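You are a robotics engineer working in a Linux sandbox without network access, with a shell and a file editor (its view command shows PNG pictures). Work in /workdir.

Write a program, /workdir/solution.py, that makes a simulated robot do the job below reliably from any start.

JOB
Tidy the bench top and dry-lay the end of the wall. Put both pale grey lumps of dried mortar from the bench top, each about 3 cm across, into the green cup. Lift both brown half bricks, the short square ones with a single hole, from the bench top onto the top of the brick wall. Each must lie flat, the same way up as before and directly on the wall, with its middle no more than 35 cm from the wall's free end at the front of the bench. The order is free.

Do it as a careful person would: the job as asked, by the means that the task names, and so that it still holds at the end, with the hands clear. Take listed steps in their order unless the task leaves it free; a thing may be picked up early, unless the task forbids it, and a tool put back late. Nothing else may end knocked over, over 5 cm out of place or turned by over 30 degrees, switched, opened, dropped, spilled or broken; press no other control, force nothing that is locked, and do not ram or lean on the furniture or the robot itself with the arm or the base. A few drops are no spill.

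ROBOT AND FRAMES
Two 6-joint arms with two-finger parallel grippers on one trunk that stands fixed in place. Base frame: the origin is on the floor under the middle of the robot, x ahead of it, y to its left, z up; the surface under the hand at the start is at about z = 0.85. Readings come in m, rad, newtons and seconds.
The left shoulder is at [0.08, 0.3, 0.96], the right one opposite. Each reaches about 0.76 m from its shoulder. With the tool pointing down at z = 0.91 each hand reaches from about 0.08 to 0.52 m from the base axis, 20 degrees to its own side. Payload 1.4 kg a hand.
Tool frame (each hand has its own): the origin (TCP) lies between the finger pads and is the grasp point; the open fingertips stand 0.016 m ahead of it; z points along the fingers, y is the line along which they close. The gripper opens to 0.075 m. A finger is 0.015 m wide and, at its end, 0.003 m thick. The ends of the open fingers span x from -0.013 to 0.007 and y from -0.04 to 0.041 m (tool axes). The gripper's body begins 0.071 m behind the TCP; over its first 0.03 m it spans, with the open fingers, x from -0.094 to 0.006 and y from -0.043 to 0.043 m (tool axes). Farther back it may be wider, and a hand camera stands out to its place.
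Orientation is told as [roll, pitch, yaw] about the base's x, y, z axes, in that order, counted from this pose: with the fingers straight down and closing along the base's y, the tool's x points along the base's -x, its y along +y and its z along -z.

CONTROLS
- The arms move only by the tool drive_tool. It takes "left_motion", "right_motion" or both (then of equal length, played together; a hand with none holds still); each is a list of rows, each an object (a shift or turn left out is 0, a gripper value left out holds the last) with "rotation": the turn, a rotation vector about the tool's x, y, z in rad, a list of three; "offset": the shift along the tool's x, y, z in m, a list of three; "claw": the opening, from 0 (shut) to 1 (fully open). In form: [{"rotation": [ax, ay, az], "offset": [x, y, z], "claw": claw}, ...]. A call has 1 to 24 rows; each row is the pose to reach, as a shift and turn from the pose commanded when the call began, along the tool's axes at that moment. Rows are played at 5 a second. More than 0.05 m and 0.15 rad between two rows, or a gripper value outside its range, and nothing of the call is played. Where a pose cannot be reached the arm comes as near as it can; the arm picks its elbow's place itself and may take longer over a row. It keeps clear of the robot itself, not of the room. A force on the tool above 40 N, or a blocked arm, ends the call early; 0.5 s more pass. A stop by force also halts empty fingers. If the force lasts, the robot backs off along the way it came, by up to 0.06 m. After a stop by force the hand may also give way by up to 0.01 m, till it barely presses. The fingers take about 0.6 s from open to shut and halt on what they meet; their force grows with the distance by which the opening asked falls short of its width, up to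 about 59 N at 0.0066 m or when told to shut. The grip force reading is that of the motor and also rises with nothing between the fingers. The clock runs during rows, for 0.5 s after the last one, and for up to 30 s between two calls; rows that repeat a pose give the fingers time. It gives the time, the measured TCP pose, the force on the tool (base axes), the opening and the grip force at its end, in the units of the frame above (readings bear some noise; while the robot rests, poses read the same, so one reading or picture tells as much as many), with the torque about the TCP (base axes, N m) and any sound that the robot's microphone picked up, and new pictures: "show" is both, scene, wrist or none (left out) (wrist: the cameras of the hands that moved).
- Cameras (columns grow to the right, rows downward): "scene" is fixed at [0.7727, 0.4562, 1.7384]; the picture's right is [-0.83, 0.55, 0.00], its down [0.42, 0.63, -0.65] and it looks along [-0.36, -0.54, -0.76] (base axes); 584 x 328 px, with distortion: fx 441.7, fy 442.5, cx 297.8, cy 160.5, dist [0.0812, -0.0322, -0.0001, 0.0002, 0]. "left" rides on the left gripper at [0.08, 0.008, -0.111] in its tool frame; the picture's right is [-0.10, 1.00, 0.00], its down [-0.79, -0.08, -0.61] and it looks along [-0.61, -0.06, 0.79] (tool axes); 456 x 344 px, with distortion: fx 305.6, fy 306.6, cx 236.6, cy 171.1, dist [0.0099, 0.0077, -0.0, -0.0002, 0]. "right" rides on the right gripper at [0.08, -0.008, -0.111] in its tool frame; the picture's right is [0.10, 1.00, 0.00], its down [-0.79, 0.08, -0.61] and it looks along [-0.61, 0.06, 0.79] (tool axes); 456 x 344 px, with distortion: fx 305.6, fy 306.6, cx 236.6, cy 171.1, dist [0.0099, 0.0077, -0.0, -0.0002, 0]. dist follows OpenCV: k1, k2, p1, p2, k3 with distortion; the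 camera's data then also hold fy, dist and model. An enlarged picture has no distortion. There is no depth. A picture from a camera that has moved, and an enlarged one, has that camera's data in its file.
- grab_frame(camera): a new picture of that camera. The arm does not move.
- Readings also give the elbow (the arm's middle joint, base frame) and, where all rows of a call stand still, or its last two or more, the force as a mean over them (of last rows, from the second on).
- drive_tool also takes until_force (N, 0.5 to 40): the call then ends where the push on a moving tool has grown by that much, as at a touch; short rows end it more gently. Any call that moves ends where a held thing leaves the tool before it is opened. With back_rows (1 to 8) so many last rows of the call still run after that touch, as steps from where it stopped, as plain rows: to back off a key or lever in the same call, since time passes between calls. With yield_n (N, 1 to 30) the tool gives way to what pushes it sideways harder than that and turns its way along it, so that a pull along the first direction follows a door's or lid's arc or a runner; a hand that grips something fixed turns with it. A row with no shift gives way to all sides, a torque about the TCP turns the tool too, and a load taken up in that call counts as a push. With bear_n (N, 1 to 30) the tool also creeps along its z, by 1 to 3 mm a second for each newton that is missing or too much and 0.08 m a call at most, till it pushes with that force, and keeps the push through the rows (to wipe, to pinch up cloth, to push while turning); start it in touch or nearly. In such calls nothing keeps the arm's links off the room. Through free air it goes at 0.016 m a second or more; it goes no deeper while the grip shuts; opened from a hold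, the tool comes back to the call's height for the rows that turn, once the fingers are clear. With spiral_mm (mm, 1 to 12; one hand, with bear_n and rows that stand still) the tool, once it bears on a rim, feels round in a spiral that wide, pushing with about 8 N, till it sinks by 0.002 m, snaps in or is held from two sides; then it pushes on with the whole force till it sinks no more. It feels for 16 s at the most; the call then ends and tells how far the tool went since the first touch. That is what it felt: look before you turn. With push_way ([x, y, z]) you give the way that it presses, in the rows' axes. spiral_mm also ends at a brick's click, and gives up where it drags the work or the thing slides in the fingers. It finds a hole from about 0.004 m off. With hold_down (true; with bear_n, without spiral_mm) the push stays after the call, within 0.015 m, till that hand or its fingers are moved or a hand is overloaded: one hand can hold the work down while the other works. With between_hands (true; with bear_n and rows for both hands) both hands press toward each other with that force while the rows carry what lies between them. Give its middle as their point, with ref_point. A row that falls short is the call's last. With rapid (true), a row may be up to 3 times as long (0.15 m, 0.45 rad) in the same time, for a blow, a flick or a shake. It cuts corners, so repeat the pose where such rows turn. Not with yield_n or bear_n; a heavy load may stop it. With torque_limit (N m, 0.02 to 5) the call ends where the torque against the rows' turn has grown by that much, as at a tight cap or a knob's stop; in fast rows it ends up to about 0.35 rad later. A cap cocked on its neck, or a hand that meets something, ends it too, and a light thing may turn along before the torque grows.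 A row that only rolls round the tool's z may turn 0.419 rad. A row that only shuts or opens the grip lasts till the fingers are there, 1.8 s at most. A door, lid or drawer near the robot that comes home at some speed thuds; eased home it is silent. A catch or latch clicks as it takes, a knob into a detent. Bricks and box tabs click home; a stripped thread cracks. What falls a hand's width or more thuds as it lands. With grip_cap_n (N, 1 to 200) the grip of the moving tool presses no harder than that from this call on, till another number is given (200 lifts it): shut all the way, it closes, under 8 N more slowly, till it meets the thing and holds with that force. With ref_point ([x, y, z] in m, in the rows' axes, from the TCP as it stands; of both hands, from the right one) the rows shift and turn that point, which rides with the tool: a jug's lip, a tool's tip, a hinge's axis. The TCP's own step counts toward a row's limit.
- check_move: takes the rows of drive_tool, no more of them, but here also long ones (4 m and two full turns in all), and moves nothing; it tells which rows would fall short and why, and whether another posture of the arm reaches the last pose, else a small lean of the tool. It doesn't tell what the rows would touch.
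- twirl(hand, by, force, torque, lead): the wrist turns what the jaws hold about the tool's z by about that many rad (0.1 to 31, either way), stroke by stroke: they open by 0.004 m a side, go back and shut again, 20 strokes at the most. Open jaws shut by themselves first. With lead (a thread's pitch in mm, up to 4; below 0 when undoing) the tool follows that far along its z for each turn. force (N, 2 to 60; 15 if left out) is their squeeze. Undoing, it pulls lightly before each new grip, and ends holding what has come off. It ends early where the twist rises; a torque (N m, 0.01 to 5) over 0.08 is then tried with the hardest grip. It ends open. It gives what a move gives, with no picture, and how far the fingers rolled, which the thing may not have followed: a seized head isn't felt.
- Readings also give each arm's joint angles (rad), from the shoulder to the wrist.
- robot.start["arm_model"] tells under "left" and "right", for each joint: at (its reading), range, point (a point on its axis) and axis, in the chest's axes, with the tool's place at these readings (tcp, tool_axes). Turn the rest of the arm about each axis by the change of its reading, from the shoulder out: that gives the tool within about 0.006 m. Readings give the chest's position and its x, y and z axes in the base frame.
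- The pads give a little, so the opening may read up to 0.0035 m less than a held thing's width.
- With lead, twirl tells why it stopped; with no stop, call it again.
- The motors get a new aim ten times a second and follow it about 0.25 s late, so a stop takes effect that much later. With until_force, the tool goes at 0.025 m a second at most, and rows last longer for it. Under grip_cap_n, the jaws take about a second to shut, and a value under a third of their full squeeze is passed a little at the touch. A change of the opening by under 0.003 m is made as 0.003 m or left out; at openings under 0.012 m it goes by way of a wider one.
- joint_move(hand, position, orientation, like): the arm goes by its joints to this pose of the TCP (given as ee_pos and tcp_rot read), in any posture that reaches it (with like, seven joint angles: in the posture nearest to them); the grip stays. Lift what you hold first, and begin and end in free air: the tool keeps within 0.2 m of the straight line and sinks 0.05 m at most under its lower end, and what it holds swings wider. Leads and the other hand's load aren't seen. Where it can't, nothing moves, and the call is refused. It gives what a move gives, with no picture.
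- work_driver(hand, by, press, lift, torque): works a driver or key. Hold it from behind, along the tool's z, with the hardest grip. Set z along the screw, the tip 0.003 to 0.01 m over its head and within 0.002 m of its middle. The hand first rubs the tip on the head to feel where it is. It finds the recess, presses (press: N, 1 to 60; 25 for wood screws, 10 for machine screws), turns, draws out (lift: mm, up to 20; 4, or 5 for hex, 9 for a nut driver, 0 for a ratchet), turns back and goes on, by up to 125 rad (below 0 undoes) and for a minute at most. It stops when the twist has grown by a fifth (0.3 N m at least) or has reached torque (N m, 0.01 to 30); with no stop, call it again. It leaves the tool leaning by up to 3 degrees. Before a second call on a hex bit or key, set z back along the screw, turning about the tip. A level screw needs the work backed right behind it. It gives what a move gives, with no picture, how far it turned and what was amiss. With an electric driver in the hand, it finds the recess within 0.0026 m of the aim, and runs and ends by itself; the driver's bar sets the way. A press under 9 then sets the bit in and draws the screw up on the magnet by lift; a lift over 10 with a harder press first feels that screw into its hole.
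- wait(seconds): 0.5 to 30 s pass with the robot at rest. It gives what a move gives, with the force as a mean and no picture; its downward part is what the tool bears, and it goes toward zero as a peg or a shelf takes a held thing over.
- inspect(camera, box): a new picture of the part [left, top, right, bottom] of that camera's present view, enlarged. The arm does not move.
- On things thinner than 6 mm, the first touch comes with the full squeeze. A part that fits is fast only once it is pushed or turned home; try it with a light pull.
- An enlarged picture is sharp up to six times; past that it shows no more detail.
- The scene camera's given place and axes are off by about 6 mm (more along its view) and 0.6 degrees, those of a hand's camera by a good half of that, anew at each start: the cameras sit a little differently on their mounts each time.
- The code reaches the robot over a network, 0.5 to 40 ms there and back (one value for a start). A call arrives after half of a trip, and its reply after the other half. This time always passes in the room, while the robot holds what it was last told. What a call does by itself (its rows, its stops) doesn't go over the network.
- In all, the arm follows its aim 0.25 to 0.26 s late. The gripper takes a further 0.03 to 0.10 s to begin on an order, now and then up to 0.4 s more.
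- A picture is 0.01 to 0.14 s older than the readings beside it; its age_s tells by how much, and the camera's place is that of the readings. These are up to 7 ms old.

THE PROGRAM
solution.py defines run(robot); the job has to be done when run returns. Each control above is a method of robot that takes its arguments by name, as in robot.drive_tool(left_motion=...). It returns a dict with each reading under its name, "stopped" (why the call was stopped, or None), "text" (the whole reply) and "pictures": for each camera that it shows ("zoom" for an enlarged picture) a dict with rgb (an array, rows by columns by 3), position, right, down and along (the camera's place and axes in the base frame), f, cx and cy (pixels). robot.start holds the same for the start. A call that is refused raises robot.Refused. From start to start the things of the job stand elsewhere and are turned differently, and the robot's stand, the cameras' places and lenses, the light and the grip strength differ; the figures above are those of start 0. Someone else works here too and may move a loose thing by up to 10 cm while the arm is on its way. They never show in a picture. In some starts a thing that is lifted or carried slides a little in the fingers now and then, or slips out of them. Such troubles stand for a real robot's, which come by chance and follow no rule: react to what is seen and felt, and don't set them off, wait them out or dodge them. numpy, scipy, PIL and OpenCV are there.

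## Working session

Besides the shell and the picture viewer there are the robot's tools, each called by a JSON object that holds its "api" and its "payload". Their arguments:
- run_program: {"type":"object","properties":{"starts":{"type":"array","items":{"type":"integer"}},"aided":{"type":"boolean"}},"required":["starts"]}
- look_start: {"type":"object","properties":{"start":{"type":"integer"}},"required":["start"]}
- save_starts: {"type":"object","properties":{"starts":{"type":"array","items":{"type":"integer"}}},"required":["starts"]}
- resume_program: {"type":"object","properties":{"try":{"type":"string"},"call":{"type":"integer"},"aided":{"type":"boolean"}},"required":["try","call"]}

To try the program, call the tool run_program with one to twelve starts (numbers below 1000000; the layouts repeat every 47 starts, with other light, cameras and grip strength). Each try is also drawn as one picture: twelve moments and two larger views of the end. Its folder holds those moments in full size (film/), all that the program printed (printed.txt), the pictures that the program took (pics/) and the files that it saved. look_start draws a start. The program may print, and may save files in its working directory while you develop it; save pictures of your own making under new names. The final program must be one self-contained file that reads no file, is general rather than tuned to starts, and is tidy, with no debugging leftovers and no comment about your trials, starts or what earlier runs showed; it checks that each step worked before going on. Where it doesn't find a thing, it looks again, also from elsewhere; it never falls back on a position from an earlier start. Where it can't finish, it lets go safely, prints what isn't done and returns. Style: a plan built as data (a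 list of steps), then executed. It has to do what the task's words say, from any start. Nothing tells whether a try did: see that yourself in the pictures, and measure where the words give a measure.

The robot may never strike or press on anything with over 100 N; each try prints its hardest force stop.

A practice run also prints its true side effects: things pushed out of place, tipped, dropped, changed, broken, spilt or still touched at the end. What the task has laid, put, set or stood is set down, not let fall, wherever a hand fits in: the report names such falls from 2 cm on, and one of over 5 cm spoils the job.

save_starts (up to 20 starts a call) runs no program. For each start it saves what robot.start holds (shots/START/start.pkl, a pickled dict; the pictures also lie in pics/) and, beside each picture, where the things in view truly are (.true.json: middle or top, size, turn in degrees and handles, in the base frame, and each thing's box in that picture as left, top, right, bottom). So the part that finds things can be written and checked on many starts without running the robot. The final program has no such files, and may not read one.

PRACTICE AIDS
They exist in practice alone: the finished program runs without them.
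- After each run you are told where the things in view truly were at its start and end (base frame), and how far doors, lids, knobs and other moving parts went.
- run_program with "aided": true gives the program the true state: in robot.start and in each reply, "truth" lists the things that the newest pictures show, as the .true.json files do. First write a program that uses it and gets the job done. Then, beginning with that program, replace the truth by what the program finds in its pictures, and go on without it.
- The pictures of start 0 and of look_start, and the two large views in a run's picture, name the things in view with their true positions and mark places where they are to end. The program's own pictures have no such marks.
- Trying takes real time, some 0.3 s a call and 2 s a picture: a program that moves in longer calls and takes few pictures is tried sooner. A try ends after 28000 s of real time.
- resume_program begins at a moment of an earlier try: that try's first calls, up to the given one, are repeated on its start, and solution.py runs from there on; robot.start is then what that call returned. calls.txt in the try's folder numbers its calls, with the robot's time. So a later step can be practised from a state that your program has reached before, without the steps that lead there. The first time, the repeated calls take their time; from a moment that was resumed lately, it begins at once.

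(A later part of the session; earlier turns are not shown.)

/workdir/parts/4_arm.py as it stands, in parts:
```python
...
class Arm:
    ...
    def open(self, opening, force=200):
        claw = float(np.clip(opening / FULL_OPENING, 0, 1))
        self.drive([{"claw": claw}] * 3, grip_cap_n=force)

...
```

{"api": "run_program", "payload": {"starts": [8,25,13,26,7,9,24,1], "aided": true}}

```text
start 8: the program ran to its end; ended at 318 s after 233 calls; force stops 0; side effects: none; picture: runs/018_start8/film.png
truly, at the start (base frame, m): mortar dropping middle [0.54, -0.04, 0.86], turned -80.0 degrees; mixing cup middle [0.588, 0.268, 0.893], turned 70.0 degrees; mortar dropping middle [0.636, 0.073, 0.858], turned -178.0 degrees; half brick middle [0.556, -0.212, 0.878], turned 116.0 degrees; brick wall top top [0.65, -0.391, 0.894], turned -90.0 degrees; half brick middle [0.708, -0.101, 0.878], turned 149.0 degrees; mortared block middle [0.743, 0.335, 0.887], turned -88.0 degrees; concrete block middle [0.743, 0.08, 0.878], turned -87.0 degrees
truly, at the end (base frame, m): mortar dropping middle [0.61, 0.28, 0.87], turned -5.0 degrees; mixing cup middle [0.588, 0.268, 0.893], turned 70.0 degrees; mortar dropping middle [0.596, 0.27, 0.862], turned -158.0 degrees; half brick middle [0.652, -0.392, 0.922], turned 90.0 degrees; half brick middle [0.527, -0.394, 0.922], turned 90.0 degrees
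Could not yet put the first lump into the cup: the hand's camera does not show the lump
The job is done.

start 25: the program ran to its end; ended at 244 s after 162 calls; force stops 0; side effects: none; picture: runs/018_start25/film.png
truly, at the start (base frame, m): mortar dropping middle [0.487, -0.068, 0.86], turned 22.0 degrees; mixing cup middle [0.552, 0.325, 0.893], turned -92.0 degrees; mortar dropping middle [0.576, 0.106, 0.858], turned -108.0 degrees; half brick middle [0.655, -0.196, 0.878], turned -53.0 degrees; brick wall top top [0.65, -0.391, 0.894], turned -90.0 degrees; half brick middle [0.603, -0.041, 0.878], turned -107.0 degrees; mortared block middle [0.739, 0.335, 0.887], turned -88.0 degrees; concrete block middle [0.739, 0.08, 0.878], turned -87.0 degrees; face brick middle [0.739, 0.59, 0.878], turned -94.0 degrees
truly, at the end (base frame, m): mortar dropping middle [0.563, 0.323, 0.864], turned 29.0 degrees; mixing cup middle [0.552, 0.322, 0.893], turned -95.0 degrees; mortar dropping middle [0.565, 0.296, 0.861], turned 32.0 degrees; half brick middle [0.637, -0.386, 0.922], turned -89.0 degrees; half brick middle [0.498, -0.382, 0.922], turned -179.0 degrees
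The job is done.

start 13: the program ran to its end; ended at 378 s after 287 calls; force stops 0; side effects: none; picture: runs/018_start13/film.png
truly, at the start (base frame, m): mortar dropping middle [0.515, -0.053, 0.86], turned 156.0 degrees; mixing cup middle [0.563, 0.242, 0.893], turned 36.0 degrees; mortar dropping middle [0.59, 0.078, 0.858], turned 47.0 degrees; half brick middle [0.598, -0.189, 0.878], turned -158.0 degrees; brick wall top top [0.65, -0.391, 0.894], turned -90.0 degrees; half brick middle [0.6, -0.03, 0.878], turned -90.0 degrees; mortared block middle [0.715, 0.335, 0.887], turned -88.0 degrees; concrete block middle [0.715, 0.08, 0.878], turned -87.0 degrees; face brick middle [0.715, 0.59, 0.878], turned -94.0 degrees
truly, at the end (base frame, m): mortar dropping middle [0.593, 0.237, 0.866], turned -13.0 degrees; mixing cup middle [0.563, 0.242, 0.893], turned 36.0 degrees; mortar dropping middle [0.564, 0.242, 0.862], turned 37.0 degrees; half brick middle [0.645, -0.389, 0.922], turned -177.0 degrees; half brick middle [0.523, -0.392, 0.922], turned -88.0 degrees
Could not yet lay the second half brick on the wall: the finger did not go into the hole
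Could not yet put the second lump into the cup: the left arm was stopped: stopped in row 4 (left hand): the held thing left the tool; the commanded pose is now the measured one
Could not yet put the second lump into the cup: the lump is not between the fingers
The job is done.

start 26: the program ran to its end; ended at 519 s after 330 calls; force stops 0; side effects: none; picture: runs/018_start26/film.png
truly, at the start (base frame, m): mortar dropping middle [0.471, 0.005, 0.86], turned -87.0 degrees; mixing cup middle [0.509, 0.228, 0.893], turned 177.0 degrees; mortar dropping middle [0.581, 0.128, 0.858], turned 118.0 degrees; half brick middle [0.593, -0.149, 0.878], turned 73.0 degrees; brick wall top top [0.65, -0.391, 0.894], turned -90.0 degrees; half brick middle [0.613, 0.022, 0.878], turned 175.0 degrees; mortared block middle [0.733, 0.335, 0.887], turned -88.0 degrees
truly, at the end (base frame, m): mortar dropping middle [0.502, 0.226, 0.864], turned -37.0 degrees; mixing cup middle [0.509, 0.227, 0.893], turned 178.0 degrees; mortar dropping middle [0.48, 0.227, 0.865], turned 100.0 degrees; half brick middle [0.646, -0.293, 0.873], turned 90.0 degrees; half brick middle [0.651, -0.396, 0.922], turned 90.0 degrees
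Could not yet lay the first half brick on the wall: the right arm was stopped: stopped in row 23 (right hand): the arm was blocked; the commanded pose is now the measured one
While clearing the right hand: row 1 steps farther than a row can; nothing moved
While clearing the right hand: row 1 steps farther than a row can; nothing moved
While clearing the right hand: row 1 steps farther than a row can; nothing moved
Could not yet lay the first half brick on the wall: row 1 steps farther than a row can; nothing moved
Could not yet lay the first half brick on the wall: the hand's camera does not show the half brick
Could not yet lay the second half brick on the wall: the hand's camera does not show the half brick
Could not yet lay the second half brick on the wall: the hand's camera does not show the half brick
Could not yet lay the second half brick on the wall: the hand's camera does not show the half brick
Could not yet lay the second half brick on the wall: no view shows any bricks that could be tried
Not done: lay the second half brick on the wall

start 7: the program ran to its end; ended at 254 s after 177 calls; force stops 0; side effects: none; picture: runs/018_start7/film.png
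truly, at the start (base frame, m): mortar dropping middle [0.537, 0.117, 0.86], turned 122.0 degrees; mixing cup middle [0.533, 0.293, 0.893], turned -12.0 degrees; mortar dropping middle [0.651, 0.146, 0.858], turned -70.0 degrees; half brick middle [0.611, -0.158, 0.878], turned 13.0 degrees; brick wall top top [0.65, -0.391, 0.894], turned -90.0 degrees; half brick middle [0.538, 0.015, 0.878], turned 34.0 degrees; mortared block middle [0.734, 0.335, 0.887], turned -88.0 degrees; concrete block middle [0.734, 0.08, 0.878], turned -87.0 degrees
truly, at the end (base frame, m): mortar dropping middle [0.522, 0.298, 0.864], turned 159.0 degrees; mixing cup middle [0.528, 0.294, 0.893], turned -18.0 degrees; mortar dropping middle [0.52, 0.32, 0.867], turned -43.0 degrees; half brick middle [0.655, -0.389, 0.922], turned -1.0 degrees; half brick middle [0.526, -0.389, 0.922], turned 0.0 degrees
Could not yet lay the second half brick on the wall: the hand's camera does not show the half brick
The job is done.

start 9: the program ran to its end; ended at 299 s after 207 calls; force stops 0; side effects: none; picture: runs/018_start9/film.png
truly, at the start (base frame, m): mortar dropping middle [0.601, 0.109, 0.86], turned -80.0 degrees; mixing cup middle [0.577, 0.256, 0.893], turned -171.0 degrees; mortar dropping middle [0.485, 0.141, 0.858], turned 162.0 degrees; half brick middle [0.506, -0.18, 0.878], turned 162.0 degrees; brick wall top top [0.65, -0.391, 0.894], turned -90.0 degrees; half brick middle [0.553, -0.015, 0.878], turned -45.0 degrees; mortared block middle [0.734, 0.335, 0.887], turned -88.0 degrees; concrete block middle [0.734, 0.08, 0.878], turned -87.0 degrees
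truly, at the end (base frame, m): mortar dropping middle [0.579, 0.282, 0.864], turned 40.0 degrees; mixing cup middle [0.576, 0.256, 0.893], turned -171.0 degrees; mortar dropping middle [0.58, 0.238, 0.86], turned -120.0 degrees; half brick middle [0.659, -0.394, 0.922], turned -179.0 degrees; half brick middle [0.527, -0.394, 0.922], turned -89.0 degrees
Could not yet put the first lump into the cup: it is no longer where it was mapped
Could not yet put the first lump into the cup: it is no longer where it was mapped
Could not yet put the first lump into the cup: the left arm was stopped: stopped in row 10 (left hand): the held thing left the tool; the commanded pose is now the measured one
The job is done.

start 24: the program ran to its end; ended at 379 s after 277 calls; force stops 0; side effects: none; picture: runs/018_start24/film.png
truly, at the start (base frame, m): mortar dropping middle [0.543, 0.129, 0.86], turned -94.0 degrees; mixing cup middle [0.567, 0.261, 0.893], turned -3.0 degrees; mortar dropping middle [0.483, 0.179, 0.858], turned -10.0 degrees; half brick middle [0.57, -0.227, 0.878], turned -161.0 degrees; brick wall top top [0.65, -0.391, 0.894], turned -90.0 degrees; half brick middle [0.586, 0.003, 0.878], turned 121.0 degrees; mortared block middle [0.73, 0.335, 0.887], turned -88.0 degrees; concrete block middle [0.73, 0.08, 0.878], turned -87.0 degrees
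truly, at the end (base frame, m): mortar dropping middle [0.574, 0.265, 0.864], turned -49.0 degrees; mixing cup middle [0.562, 0.264, 0.893], turned -9.0 degrees; mortar dropping middle [0.535, 0.269, 0.861], turned -160.0 degrees; half brick middle [0.652, -0.394, 0.922], turned -180.0 degrees; half brick middle [0.52, -0.393, 0.922], turned 91.0 degrees
Could not yet put the second lump into the cup: it is no longer where it was mapped
Could not yet put the second lump into the cup: the left arm was stopped: stopped in row 5 (left hand): the held thing left the tool; the commanded pose is now the measured one
Could not yet put the second lump into the cup: it is no longer where it was mapped
The job is done.

start 1: the program ran to its end; ended at 522 s after 321 calls; force stops 0; side effects: none; picture: runs/018_start1/film.png
truly, at the start (base frame, m): mortar dropping middle [0.332, 0.078, 0.86], turned 121.0 degrees; mixing cup middle [0.42, 0.222, 0.893], turned 170.0 degrees; mortar dropping middle [0.444, 0.038, 0.858], turned 65.0 degrees; half brick middle [0.46, -0.254, 0.878], turned -74.0 degrees; brick wall top top [0.5, -0.441, 0.894], turned -90.0 degrees; half brick middle [0.421, -0.085, 0.878], turned -90.0 degrees; mortared block middle [0.625, 0.285, 0.887], turned -88.0 degrees; face brick middle [0.625, 0.54, 0.878], turned -94.0 degrees; concrete block middle [0.625, 0.03, 0.878], turned -87.0 degrees; brick trowel middle [0.836, 0.066, 0.883], turned -22.0 degrees
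truly, at the end (base frame, m): mortar dropping middle [0.332, 0.078, 0.86], turned 121.0 degrees; mixing cup middle [0.423, 0.222, 0.893], turned 166.0 degrees; mortar dropping middle [0.416, 0.223, 0.862], turned 161.0 degrees; half brick middle [0.5, -0.443, 0.922], turned -88.0 degrees; half brick middle [0.372, -0.443, 0.922], turned -88.0 degrees
Could not yet lay the first half brick on the wall: the right arm was stopped: stopped in row 9 (right hand): the held thing left the tool; the commanded pose is now the measured one
Could not yet put the first lump into the cup: the fingers closed to 58 mm, which is no proper hold
Could not yet put the second lump into the cup: the fingers closed to 60 mm, which is no proper hold
Could not yet put the second lump into the cup: the fingers closed to 57 mm, which is no proper hold
Could not yet put the second lump into the cup: the fingers closed to 58 mm, which is no proper hold
Could not yet put the second lump into the cup: no view shows any lumps that could be tried
Not done: put the second lump into the cup
```

```bash
cd /workdir && grep -n -B14 -A3 '!!!!!' runs/018_start26/notes.txt | head -70 | cut -c1-220; echo; grep -n -B8 -A1 'closed to' runs/018_start1/notes.txt | head -40 | cut -c1-220
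```

```text
15-    right 14 goal [ 0.6034 -0.121   0.9474 -0.3316  0.75  ] miss [ 1.  0.  8. -7.  6.] w 0.053 F [5.5, 2.3, 2.7]  
16-    right 2 goal [ 0.6034 -0.121   0.9474 -0.3316  0.75  ] miss [-0.  0. -3.  2. -7.] w 0.053 F [-4.6, -3.1, -1.0]  
17-look [('mortar dropping', [0.471, 0.005, 0.86]), ('mixing cup', [0.509, 0.228, 0.893]), ('mortar dropping', [0.581, 0.128, 0.858]), ('half brick', [0.593, -0.149, 0.878]), ('half brick', [0.613, 0.022, 0.878])]
18-spotted [ 0.5941 -0.1463  0.9065] 1.2741 mapped [ 0.5989 -0.1537  0.907 ]
19-    right 4 goal [ 0.5965 -0.1156  0.9293 -0.2967  0.75  ] miss [ -2.  -3. -17.   7. -17.] w 0.053 F [7.7, 2.4, 0.9]  
20-    right 2 goal [ 0.5965 -0.1156  0.9293 -0.2967  0.75  ] miss [-1. -1. -2.  7. -7.] w 0.053 F [1.0, 0.3, -1.8]  
21-    right 2 goal [ 0.5965 -0.1156  0.9293 -0.2967  0.75  ] miss [-0.  0. -0.  4. -1.] w 0.053 F [0.0, -0.3, -2.6]  
22-    right 9 goal [ 0.6018 -0.1172  0.9023 -0.2967  0.75  ] miss [ -1.   4.  15. -14.  20.] w 0.053 F [-4.8, -3.2, -0.6]  
23-    right 2 goal [ 0.6018 -0.1172  0.9023 -0.2967  0.75  ] miss [ 1.  3.  3. -2. 11.] w 0.053 F [0.3, 1.1, 1.0]  
24-    right 2 goal [ 0.6018 -0.1172  0.9023 -0.2967  0.75  ] miss [ 1. -1.  1.  2. -1.] w 0.053 F [-1.9, -1.1, 0.5]  
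25-    right 3 goal [ 0.6018 -0.1172  0.9023 -0.2967  0.75  ] miss [ 0. -1. -0. -8. -5.] w 0.0302 F [-3.0, -0.4, 1.9]  
26-    right 8 goal [ 0.6018 -0.1172  0.9023 -0.2967  0.75  ] miss [  2.  -1.   3. -21.  -1.] w 0.03 F [-6.6, -3.2, -7.3]  
27-    right 6 goal [ 0.6018 -0.1172  0.9273 -0.2967  0.75  ] miss [  4.   1.  -0. -24.   4.] w 0.0298 F [-4.5, -2.3, -9.5]  
28-    right 23 goal [ 0.6495 -0.3665  0.9653 -0.016   0.75  ] miss [ -45.   91.  -39. -166. -289.] w 0.0298 F [0.9, 2.2, -4.1] stopped in row 23 (right hand): the arm was blocked; the commanded pose is now the measured 
29:!!!!! the right arm was stopped: stopped in row 23 (right hand): the arm was blocked; the commanded pose is now the measured one
30-===== lay the first half brick on the wall
31:!!!!! row 1 steps farther than a row can; nothing moved
32-    right 21 goal [ 0.6018 -0.1172  0.9273 -0.2967  0.75  ] miss [  53. -158.   14.   73. -190.] w 0.0298 F [-5.7, -0.6, -8.5]  
33-    right 6 goal [ 0.6018 -0.1172  0.8983 -0.2967  0.75  ] miss [  49. -150.   14.   77. -193.] w 0.0298 F [10.5, -1.5, -2.7]  
34-    right 8 goal [ 0.6018 -0.1172  0.8983 -0.2967  0.75  ] miss [  46. -150.    9.  147. -150.] w 0.0298 F [0.4, 0.3, -1.7]  
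35-    right 3 goal [ 0.6018 -0.1172  0.8983 -0.2967  0.75  ] miss [  44. -150.    9.  140. -158.] w 0.0528 F [-6.3, 0.6, -1.8]  
36-    right 23 goal [ 0.24 -0.28  1.    0.1   0.2 ] miss [ 403.  -10.  -15. -254.  418.] w 0.0528 F [-2.1, 0.3, 0.5]  
37-===== lay the first half brick on the wall
38-survey {'bricks': [[0.621, 0.016, 0.907], [0.652, -0.301, 0.907]], 'lumps': [[0.592, 0.122, 0.859], [0.479, 0.0, 0.859]], 'cups': [[0.518, 0.222, 0.935]], 'blocks': [[0.74, 0.1, 0.907], [0.742, 0.047, 0.907]]}
39-    right 3 goal [ 0.24 -0.28  1.    0.1   0.2 ] miss [ 2.  1.  0. -8.  2.] w 0.0528 F [1.8, -0.1, 2.0]  
40-    right 16 goal [ 0.562  -0.3011  1.     -0.0021  0.45  ] miss [ 1.  1.  5.  9. 11.] w 0.0528 F [-0.4, -0.6, 1.1]  
41-look [('mortar dropping', [0.471, 0.005, 0.86]), ('mixing cup', [0.509, 0.228, 0.893]), ('mortar dropping', [0.581, 0.128, 0.858]), ('half brick', [0.646, -0.293, 0.873]), ('half brick', [0.613, 0.022, 0.878])]
42:!!!!! the hand's camera does not show the half brick
43-    right 16 goal [ 0.24 -0.28  1.    0.1   0.2 ] miss [ 3.  0.  1.  1. 10.] w 0.0528 F [2.5, -1.5, 0.7]  
44-===== lay the first half brick on the wall
45-survey {'bricks': [[0.621, 0.016, 0.907], [0.652, -0.301, 0.907]], 'lumps': [[0.591, 0.122, 0.859], [0.479, 0.0, 0.859]], 'cups': [[0.518, 0.222, 0.935]], 'blocks': [[0.74, 0.1, 0.907], [0.742, 0.047, 0.907]]}
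--
89-    right 2 goal [ 0.6495 -0.3665  0.9836 -0.016   0.75  ] miss [ -0.   2.  -0. -17.  -3.] w 0.0298 F [-9.8, 1.9, -11.4]  
90-    right 11 goal [ 0.6495 -0.3665  0.9343 -0.016   0.75  ] miss [  3.   1.  15. -10.  22.] w 0.0298 F [7.3, -1.0, 0.4]  
91-    right 8 goal [ 0.6495 -0.3665  0.9343 -0.016   0.75  ] miss [  2.   0.  12. -14.  20.] w 0.0298 F [-9.0, 2.1, 1.6]  
92-    right 3 goal [ 0.6495 -0.3665  0.9343 -0.016   0.75  ] miss [ 2. -1. 10.  2. 14.] w 0.0528 F [-2.3, 1.3, 2.6]  
93-    right 10 goal [ 0.6495 -0.3665  0.9853 -0.016   0.75  ] miss [-1. -2.  1.  5.  1.] w 0.0528 F [-7.1, 2.1, -3.0]  
94-    right 6 goal [ 0.5958 -0.3573  1.     -0.1622  0.6   ] miss [ 1. -2. -7.  1. -7.] w 0.0528 F [2.1, -0.5, 0.0]  
95-look [('mortar dropping', [0.471, 0.005, 0.86]), ('mixing cup', [0.509, 0.228, 0.893]), ('mortar dropping', [0.581, 0.128, 0.858]), ('half brick', [0.646, -0.293, 0.873]), ('half brick', [0.651, -0.396, 0.922])]
96-confirm [0.1862 0.0005] 0.0065 1.5359
97-    right 18 goal [ 0.24 -0.28  1.    0.1   0.2 ] miss [5. 0. 1. 1. 8.] w 0.0528 F [2.1, -0.6, 1.7]  
98-===== lay the second half brick on the wall
99-survey {'bricks': [[0.652, -0.301, 0.907]], 'lumps': [[0.591, 0.122, 0.859], [0.479, 0.0, 0.859]], 'cups': [[0.518, 0.222, 0.935]], 'blocks': [[0.74, 0.1, 0.907], [0.742, 0.046, 0.907]]}
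100-    right 3 goal [ 0.24 -0.28  1.    0.1   0.2 ] miss [3. 0. 1. 1. 8.] w 0.0528 F [1.7, -0.1, 1.3]  
101-    right 16 goal [ 0.562 -0.301  1.    -0.002  0.45 ] miss [ 1.  1.  5.  7. 12.] w 0.0528 F [-7.2, 0.5, -3.3]  
102-look [('mortar dropping', [0.471, 0.005, 0.86]), ('mixing cup', [0.509, 0.228, 0.893]), ('mortar dropping', [0.581, 0.128, 0.858]), ('half brick', [0.646, -0.293, 0.873]), ('half brick', [0.651, -0.396, 0.922])]
103:!!!!! the hand's camera does not show the half brick
104-    right 16 goal [ 0.24 -0.28  1.    0.1   0.2 ] miss [ 3. -0.  1.  1.  6.] w 0.0528 F [1.3, -1.0, 2.0]  
105-===== lay the second half brick on the wall
106-survey {'bricks': [[0.652, -0.301, 0.907]], 'lumps': [[0.591, 0.122, 0.859], [0.48, 0.0, 0.859]], 'cups': [[0.518, 0.222, 0.935]], 'blocks': [[0.74, 0.1, 0.907], [0.742, 0.047, 0.907]]}
--
128-    right 17 goal [ 0.46 -0.18  1.06  1.1   0.35] miss [-17.  -7.   1.  -4.   1.] w 0.0749 F [-6.1, 0.0, -3.2]  
129-look [('mortar dropping', [0.471, 0.005, 0.86]), ('mixing cup', [0.509, 0.228, 0.893]), ('mortar dropping', [0.581, 0.128, 0.858]), ('half brick', [0.646, -0.293, 0.873]), ('half brick', [0.651, -0.396, 0.922])]
130-    right 17 goal [ 0.24 -0.28  1.    0.1   0.2 ] miss [-13.  -1.  -1.  12.   8.] w 0.0749 F [2.1, 1.8, 2.1]  
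131-survey {'bricks': [[0.652, -0.301, 0.907]], 'lumps': [[0.591, 0.122, 0.859], [0.48, 0.0, 0.859]], 'cups': [[0.518, 0.222, 0.935]], 'blocks': [[0.74, 0.1, 0.907], [0.742, 0.047, 0.907]]}
132-    left 3 goal [0.17 0.47 1.   1.   0.2 ] miss [-0. -1. -1.  4.  1.] w 0.075 F [-2.1, -0.6, -0.8]  
133-    left 24 goal [ 0.42  0.3   1.06 -0.9   0.35] miss [-2.  3.  1.  8. -2.] w 0.075 F [-7.0, -0.1, -6.2]  
134-    left 3 goal [ 0.46  0.3   1.06 -0.9   0.35] miss [-13.   2.   0.   3.  -1.] w 0.075 F [-5.8, -0.2, -3.9]  
135-look [('mortar dropping', [0.471, 0.005, 0.86]), ('mixing cup', [0.509, 0.228, 0.893]), ('mortar dropping', [0.581, 0.128, 0.858]), ('half brick', [0.646, -0.293, 0.873]), ('half brick', [0.651, -0.396, 0.922])]
136-    left 24 goal [0.1809 0.4626 1.0026 0.9174 0.2065] miss [-9. -0. -3. -9.  1.] w 0.075 F [1.1, 1.2, 1.4]  
137-    left 3 goal [0.17 0.47 1.   1.   0.2 ] miss [-9. -1. -2. -5.  8.] w 0.075 F [0.6, -0.6, 2.0]  
138-survey {'bricks': [[0.652, -0.301, 0.907]], 'lumps': [[0.591, 0.122, 0.859], [0.48, 0.0, 0.859]], 'cups': [[0.518, 0.222, 0.935]], 'blocks': [[0.74, 0.1, 0.907], [0.742, 0.047, 0.907]]}
139-    right 3 goal [ 0.24 -0.28  1.    0.1   0.2 ] miss [-2.  0. -0.  3. -3.] w 0.0528 F [-1.3, 0.3, -1.5]  
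140-    right 16 goal [ 0.562 -0.301  1.    -0.002  0.45 ] miss [-1.  2.  4.  9.  7.] w 0.0528 F [-6.3, 0.2, -3.3]  
141-look [('mortar dropping', [0.471, 0.005, 0.86]), ('mixing cup', [0.509, 0.228, 0.893]), ('mortar dropping', [0.581, 0.128, 0.858]), ('half brick', [0.646, -0.293, 0.873]), ('half brick', [0.651, -0.396, 0.922])]
142:!!!!! the hand's camera does not show the half brick
143-    right 16 goal [ 0.24 -0.28  1.    0.1   0.2 ] miss [ 4.  1.  1. -1.  6.] w 0.0528 F [1.3, -0.4, 1.6]  
144-===== lay the second half brick on the wall
145-survey {'bricks': [[0.652, -0.301, 0.907]], 'lumps': [[0.591, 0.122, 0.859], [0.479, 0.0, 0.859]], 'cups': [[0.518, 0.222, 0.935]], 'blocks': [[0.74, 0.1, 0.907], [0.742, 0.046, 0.907]]}
--

97-    left 2 goal [ 0.3264  0.0663  0.8691 -0.9213  0.3   ] miss [ -1.  -1.  -1. -11.  -2.] w 0.062 F [0.1, -1.1, 2.7]  
98-    left 2 goal [ 0.3264  0.0663  0.8631 -0.9213  0.3   ] miss [ -1.  -1.   5. -11.  -2.] w 0.0619 F [2.3, -1.3, 6.9]  
99-    left 2 goal [ 0.3264  0.0663  0.8571 -0.9213  0.3   ] miss [ -1.  -1.  10. -11.  -0.] w 0.0617 F [0.0, -2.5, 11.1]  
100-look [('mortar dropping', [0.332, 0.078, 0.86]), ('mixing cup', [0.42, 0.222, 0.893]), ('mortar dropping', [0.444, 0.038, 0.858]), ('half brick', [0.5, -0.443, 0.922]), ('half brick', [0.372, -0.443, 0.922])]
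101-close 0.0002 [0.3281 0.0692 0.8592] [0.329  0.0652 0.8592] [2.4206 1.2495 0.    ]
102-    left 2 goal [ 0.3264  0.0663  0.8521 -0.9213  0.3   ] miss [ -1.  -1.  15. -11.   3.] w 0.0617 F [-0.1, -0.8, 13.6]  
103-    left 3 goal [ 0.3264  0.0663  0.8521 -0.9213  0.3   ] miss [ -1.  -0.  15. -13.  10.] w 0.058 F [-2.5, 1.4, 11.5]  
104-    left 3 goal [ 0.3264  0.0663  0.8521 -0.9213  0.3   ] miss [ -1.  -1.  15. -13.  11.] w 0.0545 F [-3.0, 1.8, 11.8]  
105:!!!!! the fingers closed to 58 mm, which is no proper hold
106-    left 24 goal [0.2091 0.3691 1.     0.5197 0.225 ] miss [ 1.  1. -0. -5. -1.] w 0.0531 F [2.5, -1.5, 2.2]  
--
178-    left 2 goal [ 0.3266  0.0668  0.8691 -0.9198  0.3   ] miss [-1. -1. -1. -5. -0.] w 0.0617 F [0.0, -0.2, 2.5]  
179-    left 2 goal [ 0.3266  0.0668  0.8631 -0.9198  0.3   ] miss [-0. -0.  4. -3. -0.] w 0.0616 F [-0.7, -0.4, 6.6]  
180-    left 2 goal [ 0.3266  0.0668  0.8571 -0.9198  0.3   ] miss [-1. -0. 10. -3. -0.] w 0.0616 F [0.0, -0.7, 10.5]  
181-look [('mortar dropping', [0.332, 0.078, 0.86]), ('mixing cup', [0.423, 0.222, 0.893]), ('mortar dropping', [0.416, 0.223, 0.862]), ('half brick', [0.5, -0.443, 0.922]), ('half brick', [0.372, -0.443, 0.922])]
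182-close 0.0 [0.3282 0.0695 0.859 ] [0.3293 0.0655 0.859 ] [1.8838 0.737  0.    ]
183-    left 2 goal [ 0.3266  0.0668  0.8521 -0.9198  0.3   ] miss [-0. -0. 15. -3.  2.] w 0.0615 F [-1.1, -1.9, 13.8]  
184-    left 3 goal [ 0.3266  0.0668  0.8521 -0.9198  0.3   ] miss [-1. -0. 15. -5.  6.] w 0.0599 F [-1.3, 0.4, 12.3]  
185-    left 3 goal [ 0.3266  0.0668  0.8521 -0.9198  0.3   ] miss [-1. -1. 15. -7.  5.] w 0.0545 F [-2.5, -0.1, 12.8]  
186:!!!!! the fingers closed to 60 mm, which is no proper hold
187-    left 24 goal [0.2092 0.3692 1.     0.52   0.225 ] miss [ 3.  1. -0. -0.  5.] w 0.0529 F [2.1, -0.1, 1.5]  
--
234-    left 2 goal [ 0.3267  0.0667  0.8691 -1.0205  0.3   ] miss [-1. -0. -1. -8. -0.] w 0.0619 F [0.5, 0.1, 1.8]  
235-    left 2 goal [ 0.3267  0.0667  0.8631 -1.0205  0.3   ] miss [-1. -1.  5. -8. -0.] w 0.0619 F [0.2, -0.5, 5.3]  
236-    left 2 goal [ 0.3267  0.0667  0.8571 -1.0205  0.3   ] miss [-1. -0. 10. -8. -0.] w 0.0617 F [1.7, -1.3, 10.6]  
237-look [('mortar dropping', [0.332, 0.078, 0.86]), ('mixing cup', [0.423, 0.222, 0.893]), ('mortar dropping', [0.416, 0.223, 0.862]), ('half brick', [0.5, -0.443, 0.922]), ('half brick', [0.372, -0.443, 0.922])]
238-close 0.0002 [0.3281 0.0697 0.8592] [0.3291 0.0652 0.8592] [1.7752 0.7497 0.    ]
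239-    left 2 goal [ 0.3267  0.0667  0.8521 -1.0205  0.3   ] miss [-1. -0. 15. -8.  4.] w 0.0617 F [-0.6, -2.1, 13.2]  
240-    left 3 goal [ 0.3267  0.0667  0.8521 -1.0205  0.3   ] miss [  0.  -0.  15. -10.  11.] w 0.057 F [-0.1, -1.4, 12.7]  
241-    left 3 goal [ 0.3267  0.0667  0.8521 -1.0205  0.3   ] miss [ -0.  -0.  15. -10.   9.] w 0.0545 F [-2.4, 1.6, 12.3]  
242:!!!!! the fingers closed to 57 mm, which is no proper hold
243-    left 24 goal [0.2139 0.3571 1.     0.4343 0.228 ] miss [ 2.  1.  1. -3.  2.] w 0.0531 F [3.0, -1.4, 2.7]  
--
290-    left 2 goal [ 0.3266  0.0667  0.8691 -0.9201  0.3   ] miss [ -2.  -0.  -1. -12.  -2.] w 0.062 F [-1.3, 0.5, 2.0]  
291-    left 2 goal [ 0.3266  0.0667  0.8631 -0.9201  0.3   ] miss [ -2.  -0.   5. -12.  -2.] w 0.0619 F [0.3, -1.4, 6.2]  
292-    left 2 goal [ 0.3266  0.0667  0.8571 -0.9201  0.3   ] miss [ -1.  -0.  10. -12.  -0.] w 0.0617 F [0.5, -2.5, 10.9]  
293-look [('mortar dropping', [0.332, 0.078, 0.86]), ('mixing cup', [0.423, 0.222, 0.893]), ('mortar dropping', [0.416, 0.223, 0.862]), ('half brick', [0.5, -0.443, 0.922]), ('half brick', [0.372, -0.443, 0.922])]
294-close 0.0003 [0.328  0.0693 0.8593] [0.3291 0.0655 0.8593] [2.5562 0.6556 0.    ]
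295-    left 2 goal [ 0.3266  0.0667  0.8521 -0.9201  0.3   ] miss [ -1.  -0.  15. -12.   2.] w 0.0617 F [-0.6, -1.9, 13.0]  
296-    left 3 goal [ 0.3266  0.0667  0.8521 -0.9201  0.3   ] miss [ -1.   0.  15. -12.   5.] w 0.0578 F [-1.7, 0.8, 12.3]  
```

View /workdir/runs/018_start26/film.png

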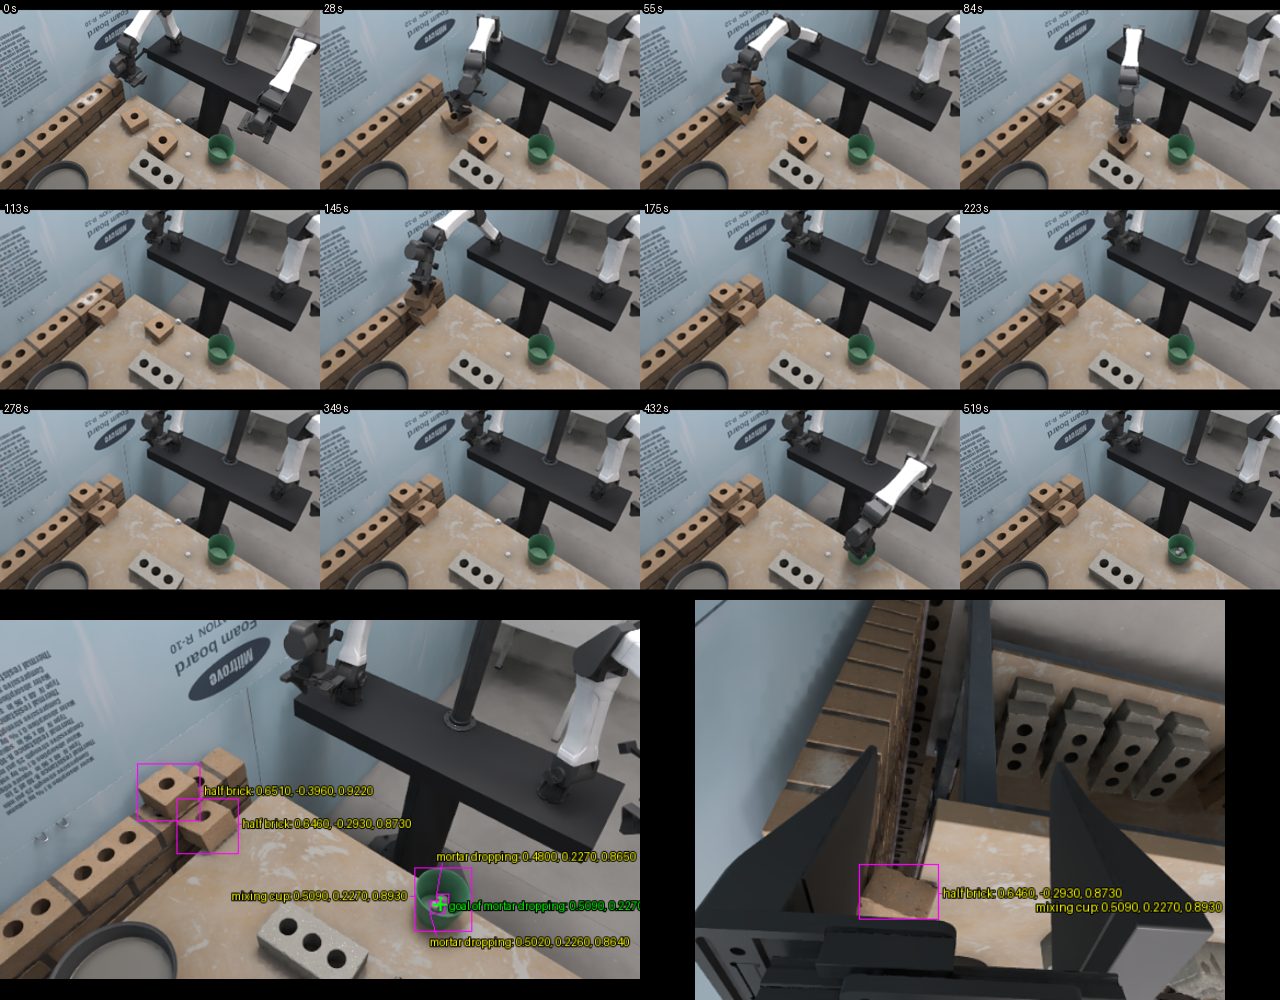

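```bash
cd /workdir && head -14 runs/018_start26/notes.txt | cut -c1-200; sed -n 20,40p runs/018_start26/calls.txt | cut -c1-200; ls runs/018_start26/film
```

```text
===== gauge the wall's end
    left 20 goal [0.17 0.47 1.   1.   0.2 ] miss [-2.  0.  1.  2. -4.] w 0.075 F [0.5, -0.3, 0.1]  
    right 14 goal [ 0.24 -0.28  1.    0.1   0.2 ] miss [ 3.  1.  1.  1. -3.] w 0.075 F [1.9, -0.4, 1.8]  
wall fit [ 0.462  -0.3929  0.894  -0.016   0.    ] -0.901 21
    right 13 goal [ 0.4429 -0.3376  0.964  -0.016   0.3   ] miss [-1. -1.  3. -0.  6.] w 0.075 F [0.1, 0.4, 2.3]  
look [('mortar dropping', [0.471, 0.005, 0.86]), ('mixing cup', [0.509, 0.228, 0.893]), ('mortar dropping', [0.581, 0.128, 0.858]), ('half brick', [0.593, -0.149, 0.878]), ('half brick', [0.613, 0.022
wall fit [ 0.4652 -0.3936  0.8875 -0.0259 -0.0116] -0.7071 48
    right 13 goal [ 0.24 -0.28  1.    0.1   0.2 ] miss [ 4. -0.  0. -1.  8.] w 0.075 F [1.7, -0.9, 1.9]  
===== lay the first half brick on the wall
survey {'bricks': [[0.621, 0.016, 0.907], [0.599, -0.154, 0.907]], 'lumps': [[0.592, 0.122, 0.859], [0.479, 0.0, 0.859]], 'cups': [[0.518, 0.222, 0.935]], 'blocks': [[0.74, 0.1, 0.907], [0.742, 0.047,
    right 3 goal [ 0.24 -0.28  1.    0.1   0.2 ] miss [2. 0. 0. 1. 2.] w 0.053 F [1.5, -0.8, -0.1]  
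    right 16 goal [ 0.5217 -0.1747  1.      0.2651  0.4   ] miss [ -0.  -1.   2. -10.   9.] w 0.053 F [-6.6, -2.1, -3.6]  
look [('mortar dropping', [0.471, 0.005, 0.86]), ('mixing cup', [0.509, 0.228, 0.893]), ('mortar dropping', [0.581, 0.128, 0.858]), ('half brick', [0.593, -0.149, 0.878]), ('half brick', [0.613, 0.022
spotted [ 0.5947 -0.1497  0.9066] 1.2392 mapped [ 0.5989 -0.1537  0.907 ]
20 28.3 s drive_tool
21 29.2 s drive_tool
22 29.3 s grab_frame
23 31.2 s drive_tool
24 32.2 s drive_tool
25 33.1 s drive_tool
26 35.5 s drive_tool
27 36.4 s drive_tool
28 37.3 s drive_tool
29 38.7 s drive_tool
30 40.8 s drive_tool
31 42.6 s drive_tool
32 48.2 s drive_tool
33 49.8 s wait
34 51.3 s drive_tool
35 53.0 s drive_tool
36 55.2 s drive_tool
37 56.5 s drive_tool
38 57.9 s drive_tool
39 59.8 s joint_move
40 59.9 s inspect
00_0s.png
01_28s.png
02_55s.png
03_84s.png
04_113s.png
05_145s.png
06_175s.png
07_223s.png
08_278s.png
09_349s.png
10_432s.png
11_519s.png
```

```bash
cd /workdir && cat > dev/c1.py <<'E'
import re,glob,sys,numpy as np
def arr(s): return np.array(s.split(),float)
for f in sorted(sum([glob.glob(f'runs/{r}_*/notes.txt') for r in sys.argv[1:]],[])):
    L=open(f).read().split('\n'); wz=[l for l in L if l.startswith('wall fit')]
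    wz=arr(re.search(r'\[(.*?)\]',wz[1]).group(1))[2]
    rows=[]
    for l in L:
        m=re.match(r'\s+right (\d+) goal \[(.*?)\] miss \[(.*?)\] w (\S+)',l)
        if m: rows.append((int(m[1]),arr(m[2]),arr(m[3]),float(m[4])))
    i=0
    while i<len(rows):
        if 0.025<rows[i][3]<0.036:
            j=i
            while j<len(rows) and 0.025<rows[j][3]<0.036: j+=1
            s=rows[i:j]
            print(f[5:17],f"wall {wz:.3f} lean {s[0][1][4]:.2f} planned {1e3*(s[-1][1][2]+.006-s[0][1][2]):.0f} real {1e3*(s[-1][1][2]-s[0][1][2])+s[-1][2][2]-s[0][2][2]:.0f}", 'zmiss',[(r[0],int(r[2][2])) for r in s])
            i=j
        i+=1
E
python3 dev/c1.py 015 016 018
```

```text
015_start1/n wall 0.894 lean 0.40 planned 34 real 40 zmiss [(3, -1), (8, 0), (8, -11), (2, -5), (24, 0), (6, 2), (2, 0), (8, 14), (8, 11)]
015_start1/n wall 0.894 lean 0.40 planned 38 real 43 zmiss [(3, 0), (8, 0), (6, -11), (2, -1), (23, 9), (2, -1), (8, 13), (8, 11)]
015_start17/ wall 0.886 lean 0.40 planned 42 real 46 zmiss [(3, 1), (8, 2), (6, -8), (2, -1), (20, -5), (2, 0), (2, 0), (2, 1), (8, 11), (8, 11)]
015_start17/ wall 0.886 lean 0.50 planned 41 real 42 zmiss [(3, 1), (8, 3), (6, -5), (2, -4), (24, 6), (2, 0), (8, 10), (8, 8)]
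015_start26/ wall 0.891 lean 0.65 planned 41 real 42 zmiss [(3, 0), (8, 2), (6, 10), (2, 8), (2, -2), (23, -13), (2, -7), (2, -1), (2, -1), (8, 9), (8, 7)]
015_start26/ wall 0.891 lean 0.70 planned 42 real 42 zmiss [(3, 1), (8, 4), (6, -1), (24, 12), (9, 9), (2, 4), (2, -2), (8, 11), (8, 7)]
015_start8/n wall 0.895 lean 0.40 planned 41 real 44 zmiss [(3, 0), (8, 2), (6, 1), (18, -1), (2, 0), (2, 2), (8, 11), (8, 9)]
016_start13/ wall 0.889 lean 0.70 planned 39 real 45 zmiss [(3, 0), (8, 4), (6, -14), (2, -5), (20, 14), (2, 2), (2, -1), (8, 14), (8, 12)]
016_start13/ wall 0.889 lean 0.85 planned 40 real 43 zmiss [(3, 4), (8, 11), (6, 0), (2, 2), (2, -6), (24, -17), (9, -9), (2, -6), (2, -3), (8, 16), (8, 13)]
016_start25/ wall 0.898 lean 0.70 planned 54 real 44 zmiss [(3, 2), (8, 5), (6, 0), (18, -9), (2, 0), (8, 2), (8, -2)]
016_start25/ wall 0.898 lean 0.75 planned 53 real 53 zmiss [(3, 0), (8, 3), (6, -15), (2, -1), (24, -13), (7, 2), (2, 3), (2, 3), (2, 3), (2, 4), (8, 22), (8, 6)]
016_start26/ wall 0.888 lean 0.70 planned 37 real 43 zmiss [(3, 1), (8, 4), (6, -2), (23, 12), (2, 2), (2, -2), (8, 16), (8, 13)]
016_start26/ wall 0.888 lean 0.50 planned 39 real 44 zmiss [(3, 1), (8, 4), (6, 16), (2, 5), (2, -2), (24, -15), (1, -15), (2, -5), (2, -5), (2, 1), (8, 13), (8, 12)]
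016_start3/n wall 0.889 lean 0.55 planned 42 real 45 zmiss [(3, -1), (8, 1), (6, -11), (2, -7), (2, -2), (24, 17), (1, 17), (2, 2), (8, 11), (8, 8)]
016_start3/n wall 0.889 lean 0.75 planned 37 real 38 zmiss [(3, 2), (8, 4), (6, -3), (24, -4), (12, -1), (2, -4), (2, 0), (8, 11), (8, 9)]
016_start5/n wall 0.897 lean 0.40 planned 48 real 44 zmiss [(3, -2), (8, -1), (6, -4), (19, -7), (2, 2), (2, -1), (8, 2), (8, 0)]
016_start5/n wall 0.897 lean 0.55 planned 48 real 47 zmiss [(3, -2), (8, 1), (6, 6), (2, 5), (2, 3), (24, -6), (6, -5), (2, -3), (8, 4), (8, 3)]
018_start1/n wall 0.890 lean 0.40 planned 31 real 23 zmiss [(3, -1), (8, 1), (6, -11), (2, -3)]
018_start1/n wall 0.890 lean 0.40 planned 41 real 43 zmiss [(3, -1), (8, 0), (6, -11), (2, -4), (15, 7), (2, 2), (2, -2), (8, 9), (8, 7)]
018_start1/n wall 0.890 lean 0.40 planned 38 real 41 zmiss [(3, -2), (8, 0), (6, -10), (2, -4), (24, -3), (5, 3), (2, 0), (8, 10), (8, 7)]
018_start13/ wall 0.890 lean 0.70 planned 41 real 44 zmiss [(3, 1), (8, 3), (6, -6), (2, -6), (2, -2), (20, 17), (2, 2), (2, -1), (8, 12), (8, 10)]
018_start13/ wall 0.890 lean 0.90 planned 42 real 46 zmiss [(3, 2), (8, 7), (6, -16), (2, -12), (2, -8), (2, 5), (24, -1), (9, 4), (2, 2), (2, -2), (8, 14), (8, 12)]
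018_start24/ wall 0.889 lean 0.75 planned 44 real 46 zmiss [(3, -1), (8, 2), (6, -18), (2, -2), (18, 16), (2, -1), (2, 2), (8, 9), (8, 7)]
018_start24/ wall 0.889 lean 0.70 planned 42 real 43 zmiss [(3, 0), (8, 2), (6, -6), (24, -16), (8, -9), (2, -6), (2, -4), (2, -2), (8, 12), (8, 7)]
018_start25/ wall 0.897 lean 0.70 planned 53 real 44 zmiss [(3, 1), (8, 3), (6, -6), (2, -5), (2, -1), (18, -8), (2, -5), (2, 5), (2, 6), (2, 6), (8, 1), (8, -2)]
018_start25/ wall 0.897 lean 0.75 planned 52 real 44 zmiss [(3, 0), (8, 3), (6, -6), (2, 0), (24, -4), (14, -5), (2, -5), (2, 2), (8, 13), (8, -2)]
018_start26/ wall 0.887 lean 0.75 planned 2 real 5 zmiss [(3, 0), (8, 3), (6, 0), (23, -39), (21, 14), (6, 14), (8, 9)]
018_start26/ wall 0.887 lean 0.75 planned 39 real 43 zmiss [(3, 2), (8, 4), (6, -2), (24, 3), (10, 1), (2, 0), (11, 15), (8, 12)]
018_start7/n wall 0.883 lean 0.75 planned 35 real 43 zmiss [(3, -1), (8, 2), (6, -13), (2, -6), (2, 3), (21, 19), (2, 8), (2, 2), (8, 18), (8, 13)]
018_start7/n wall 0.883 lean 0.55 planned 36 real 43 zmiss [(3, -5), (8, -3), (6, -3), (24, -14), (4, -13), (2, -4), (2, 1), (8, 12), (8, 8)]
018_start8/n wall 0.897 lean 0.75 planned 38 real 43 zmiss [(3, 0), (8, 3), (6, -10), (2, -5), (20, 16), (2, 4), (2, 1), (8, 16), (8, 11)]
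018_start8/n wall 0.897 lean 0.80 planned 36 real 44 zmiss [(3, 0), (8, 4), (6, -1), (24, -11), (7, -5), (2, -4), (2, -4), (2, 0), (8, 17), (8, 14)]
018_start9/n wall 0.895 lean 0.75 planned 38 real 46 zmiss [(3, -1), (8, 3), (6, -9), (2, -5), (23, 12), (2, 4), (2, -5), (2, -3), (2, -6), (8, 17), (8, 13)]
018_start9/n wall 0.895 lean 0.60 planned 35 real 42 zmiss [(3, -1), (8, 2), (6, -3), (24, -12), (5, -3), (2, -3), (2, -2), (8, 14), (8, 12)]
```

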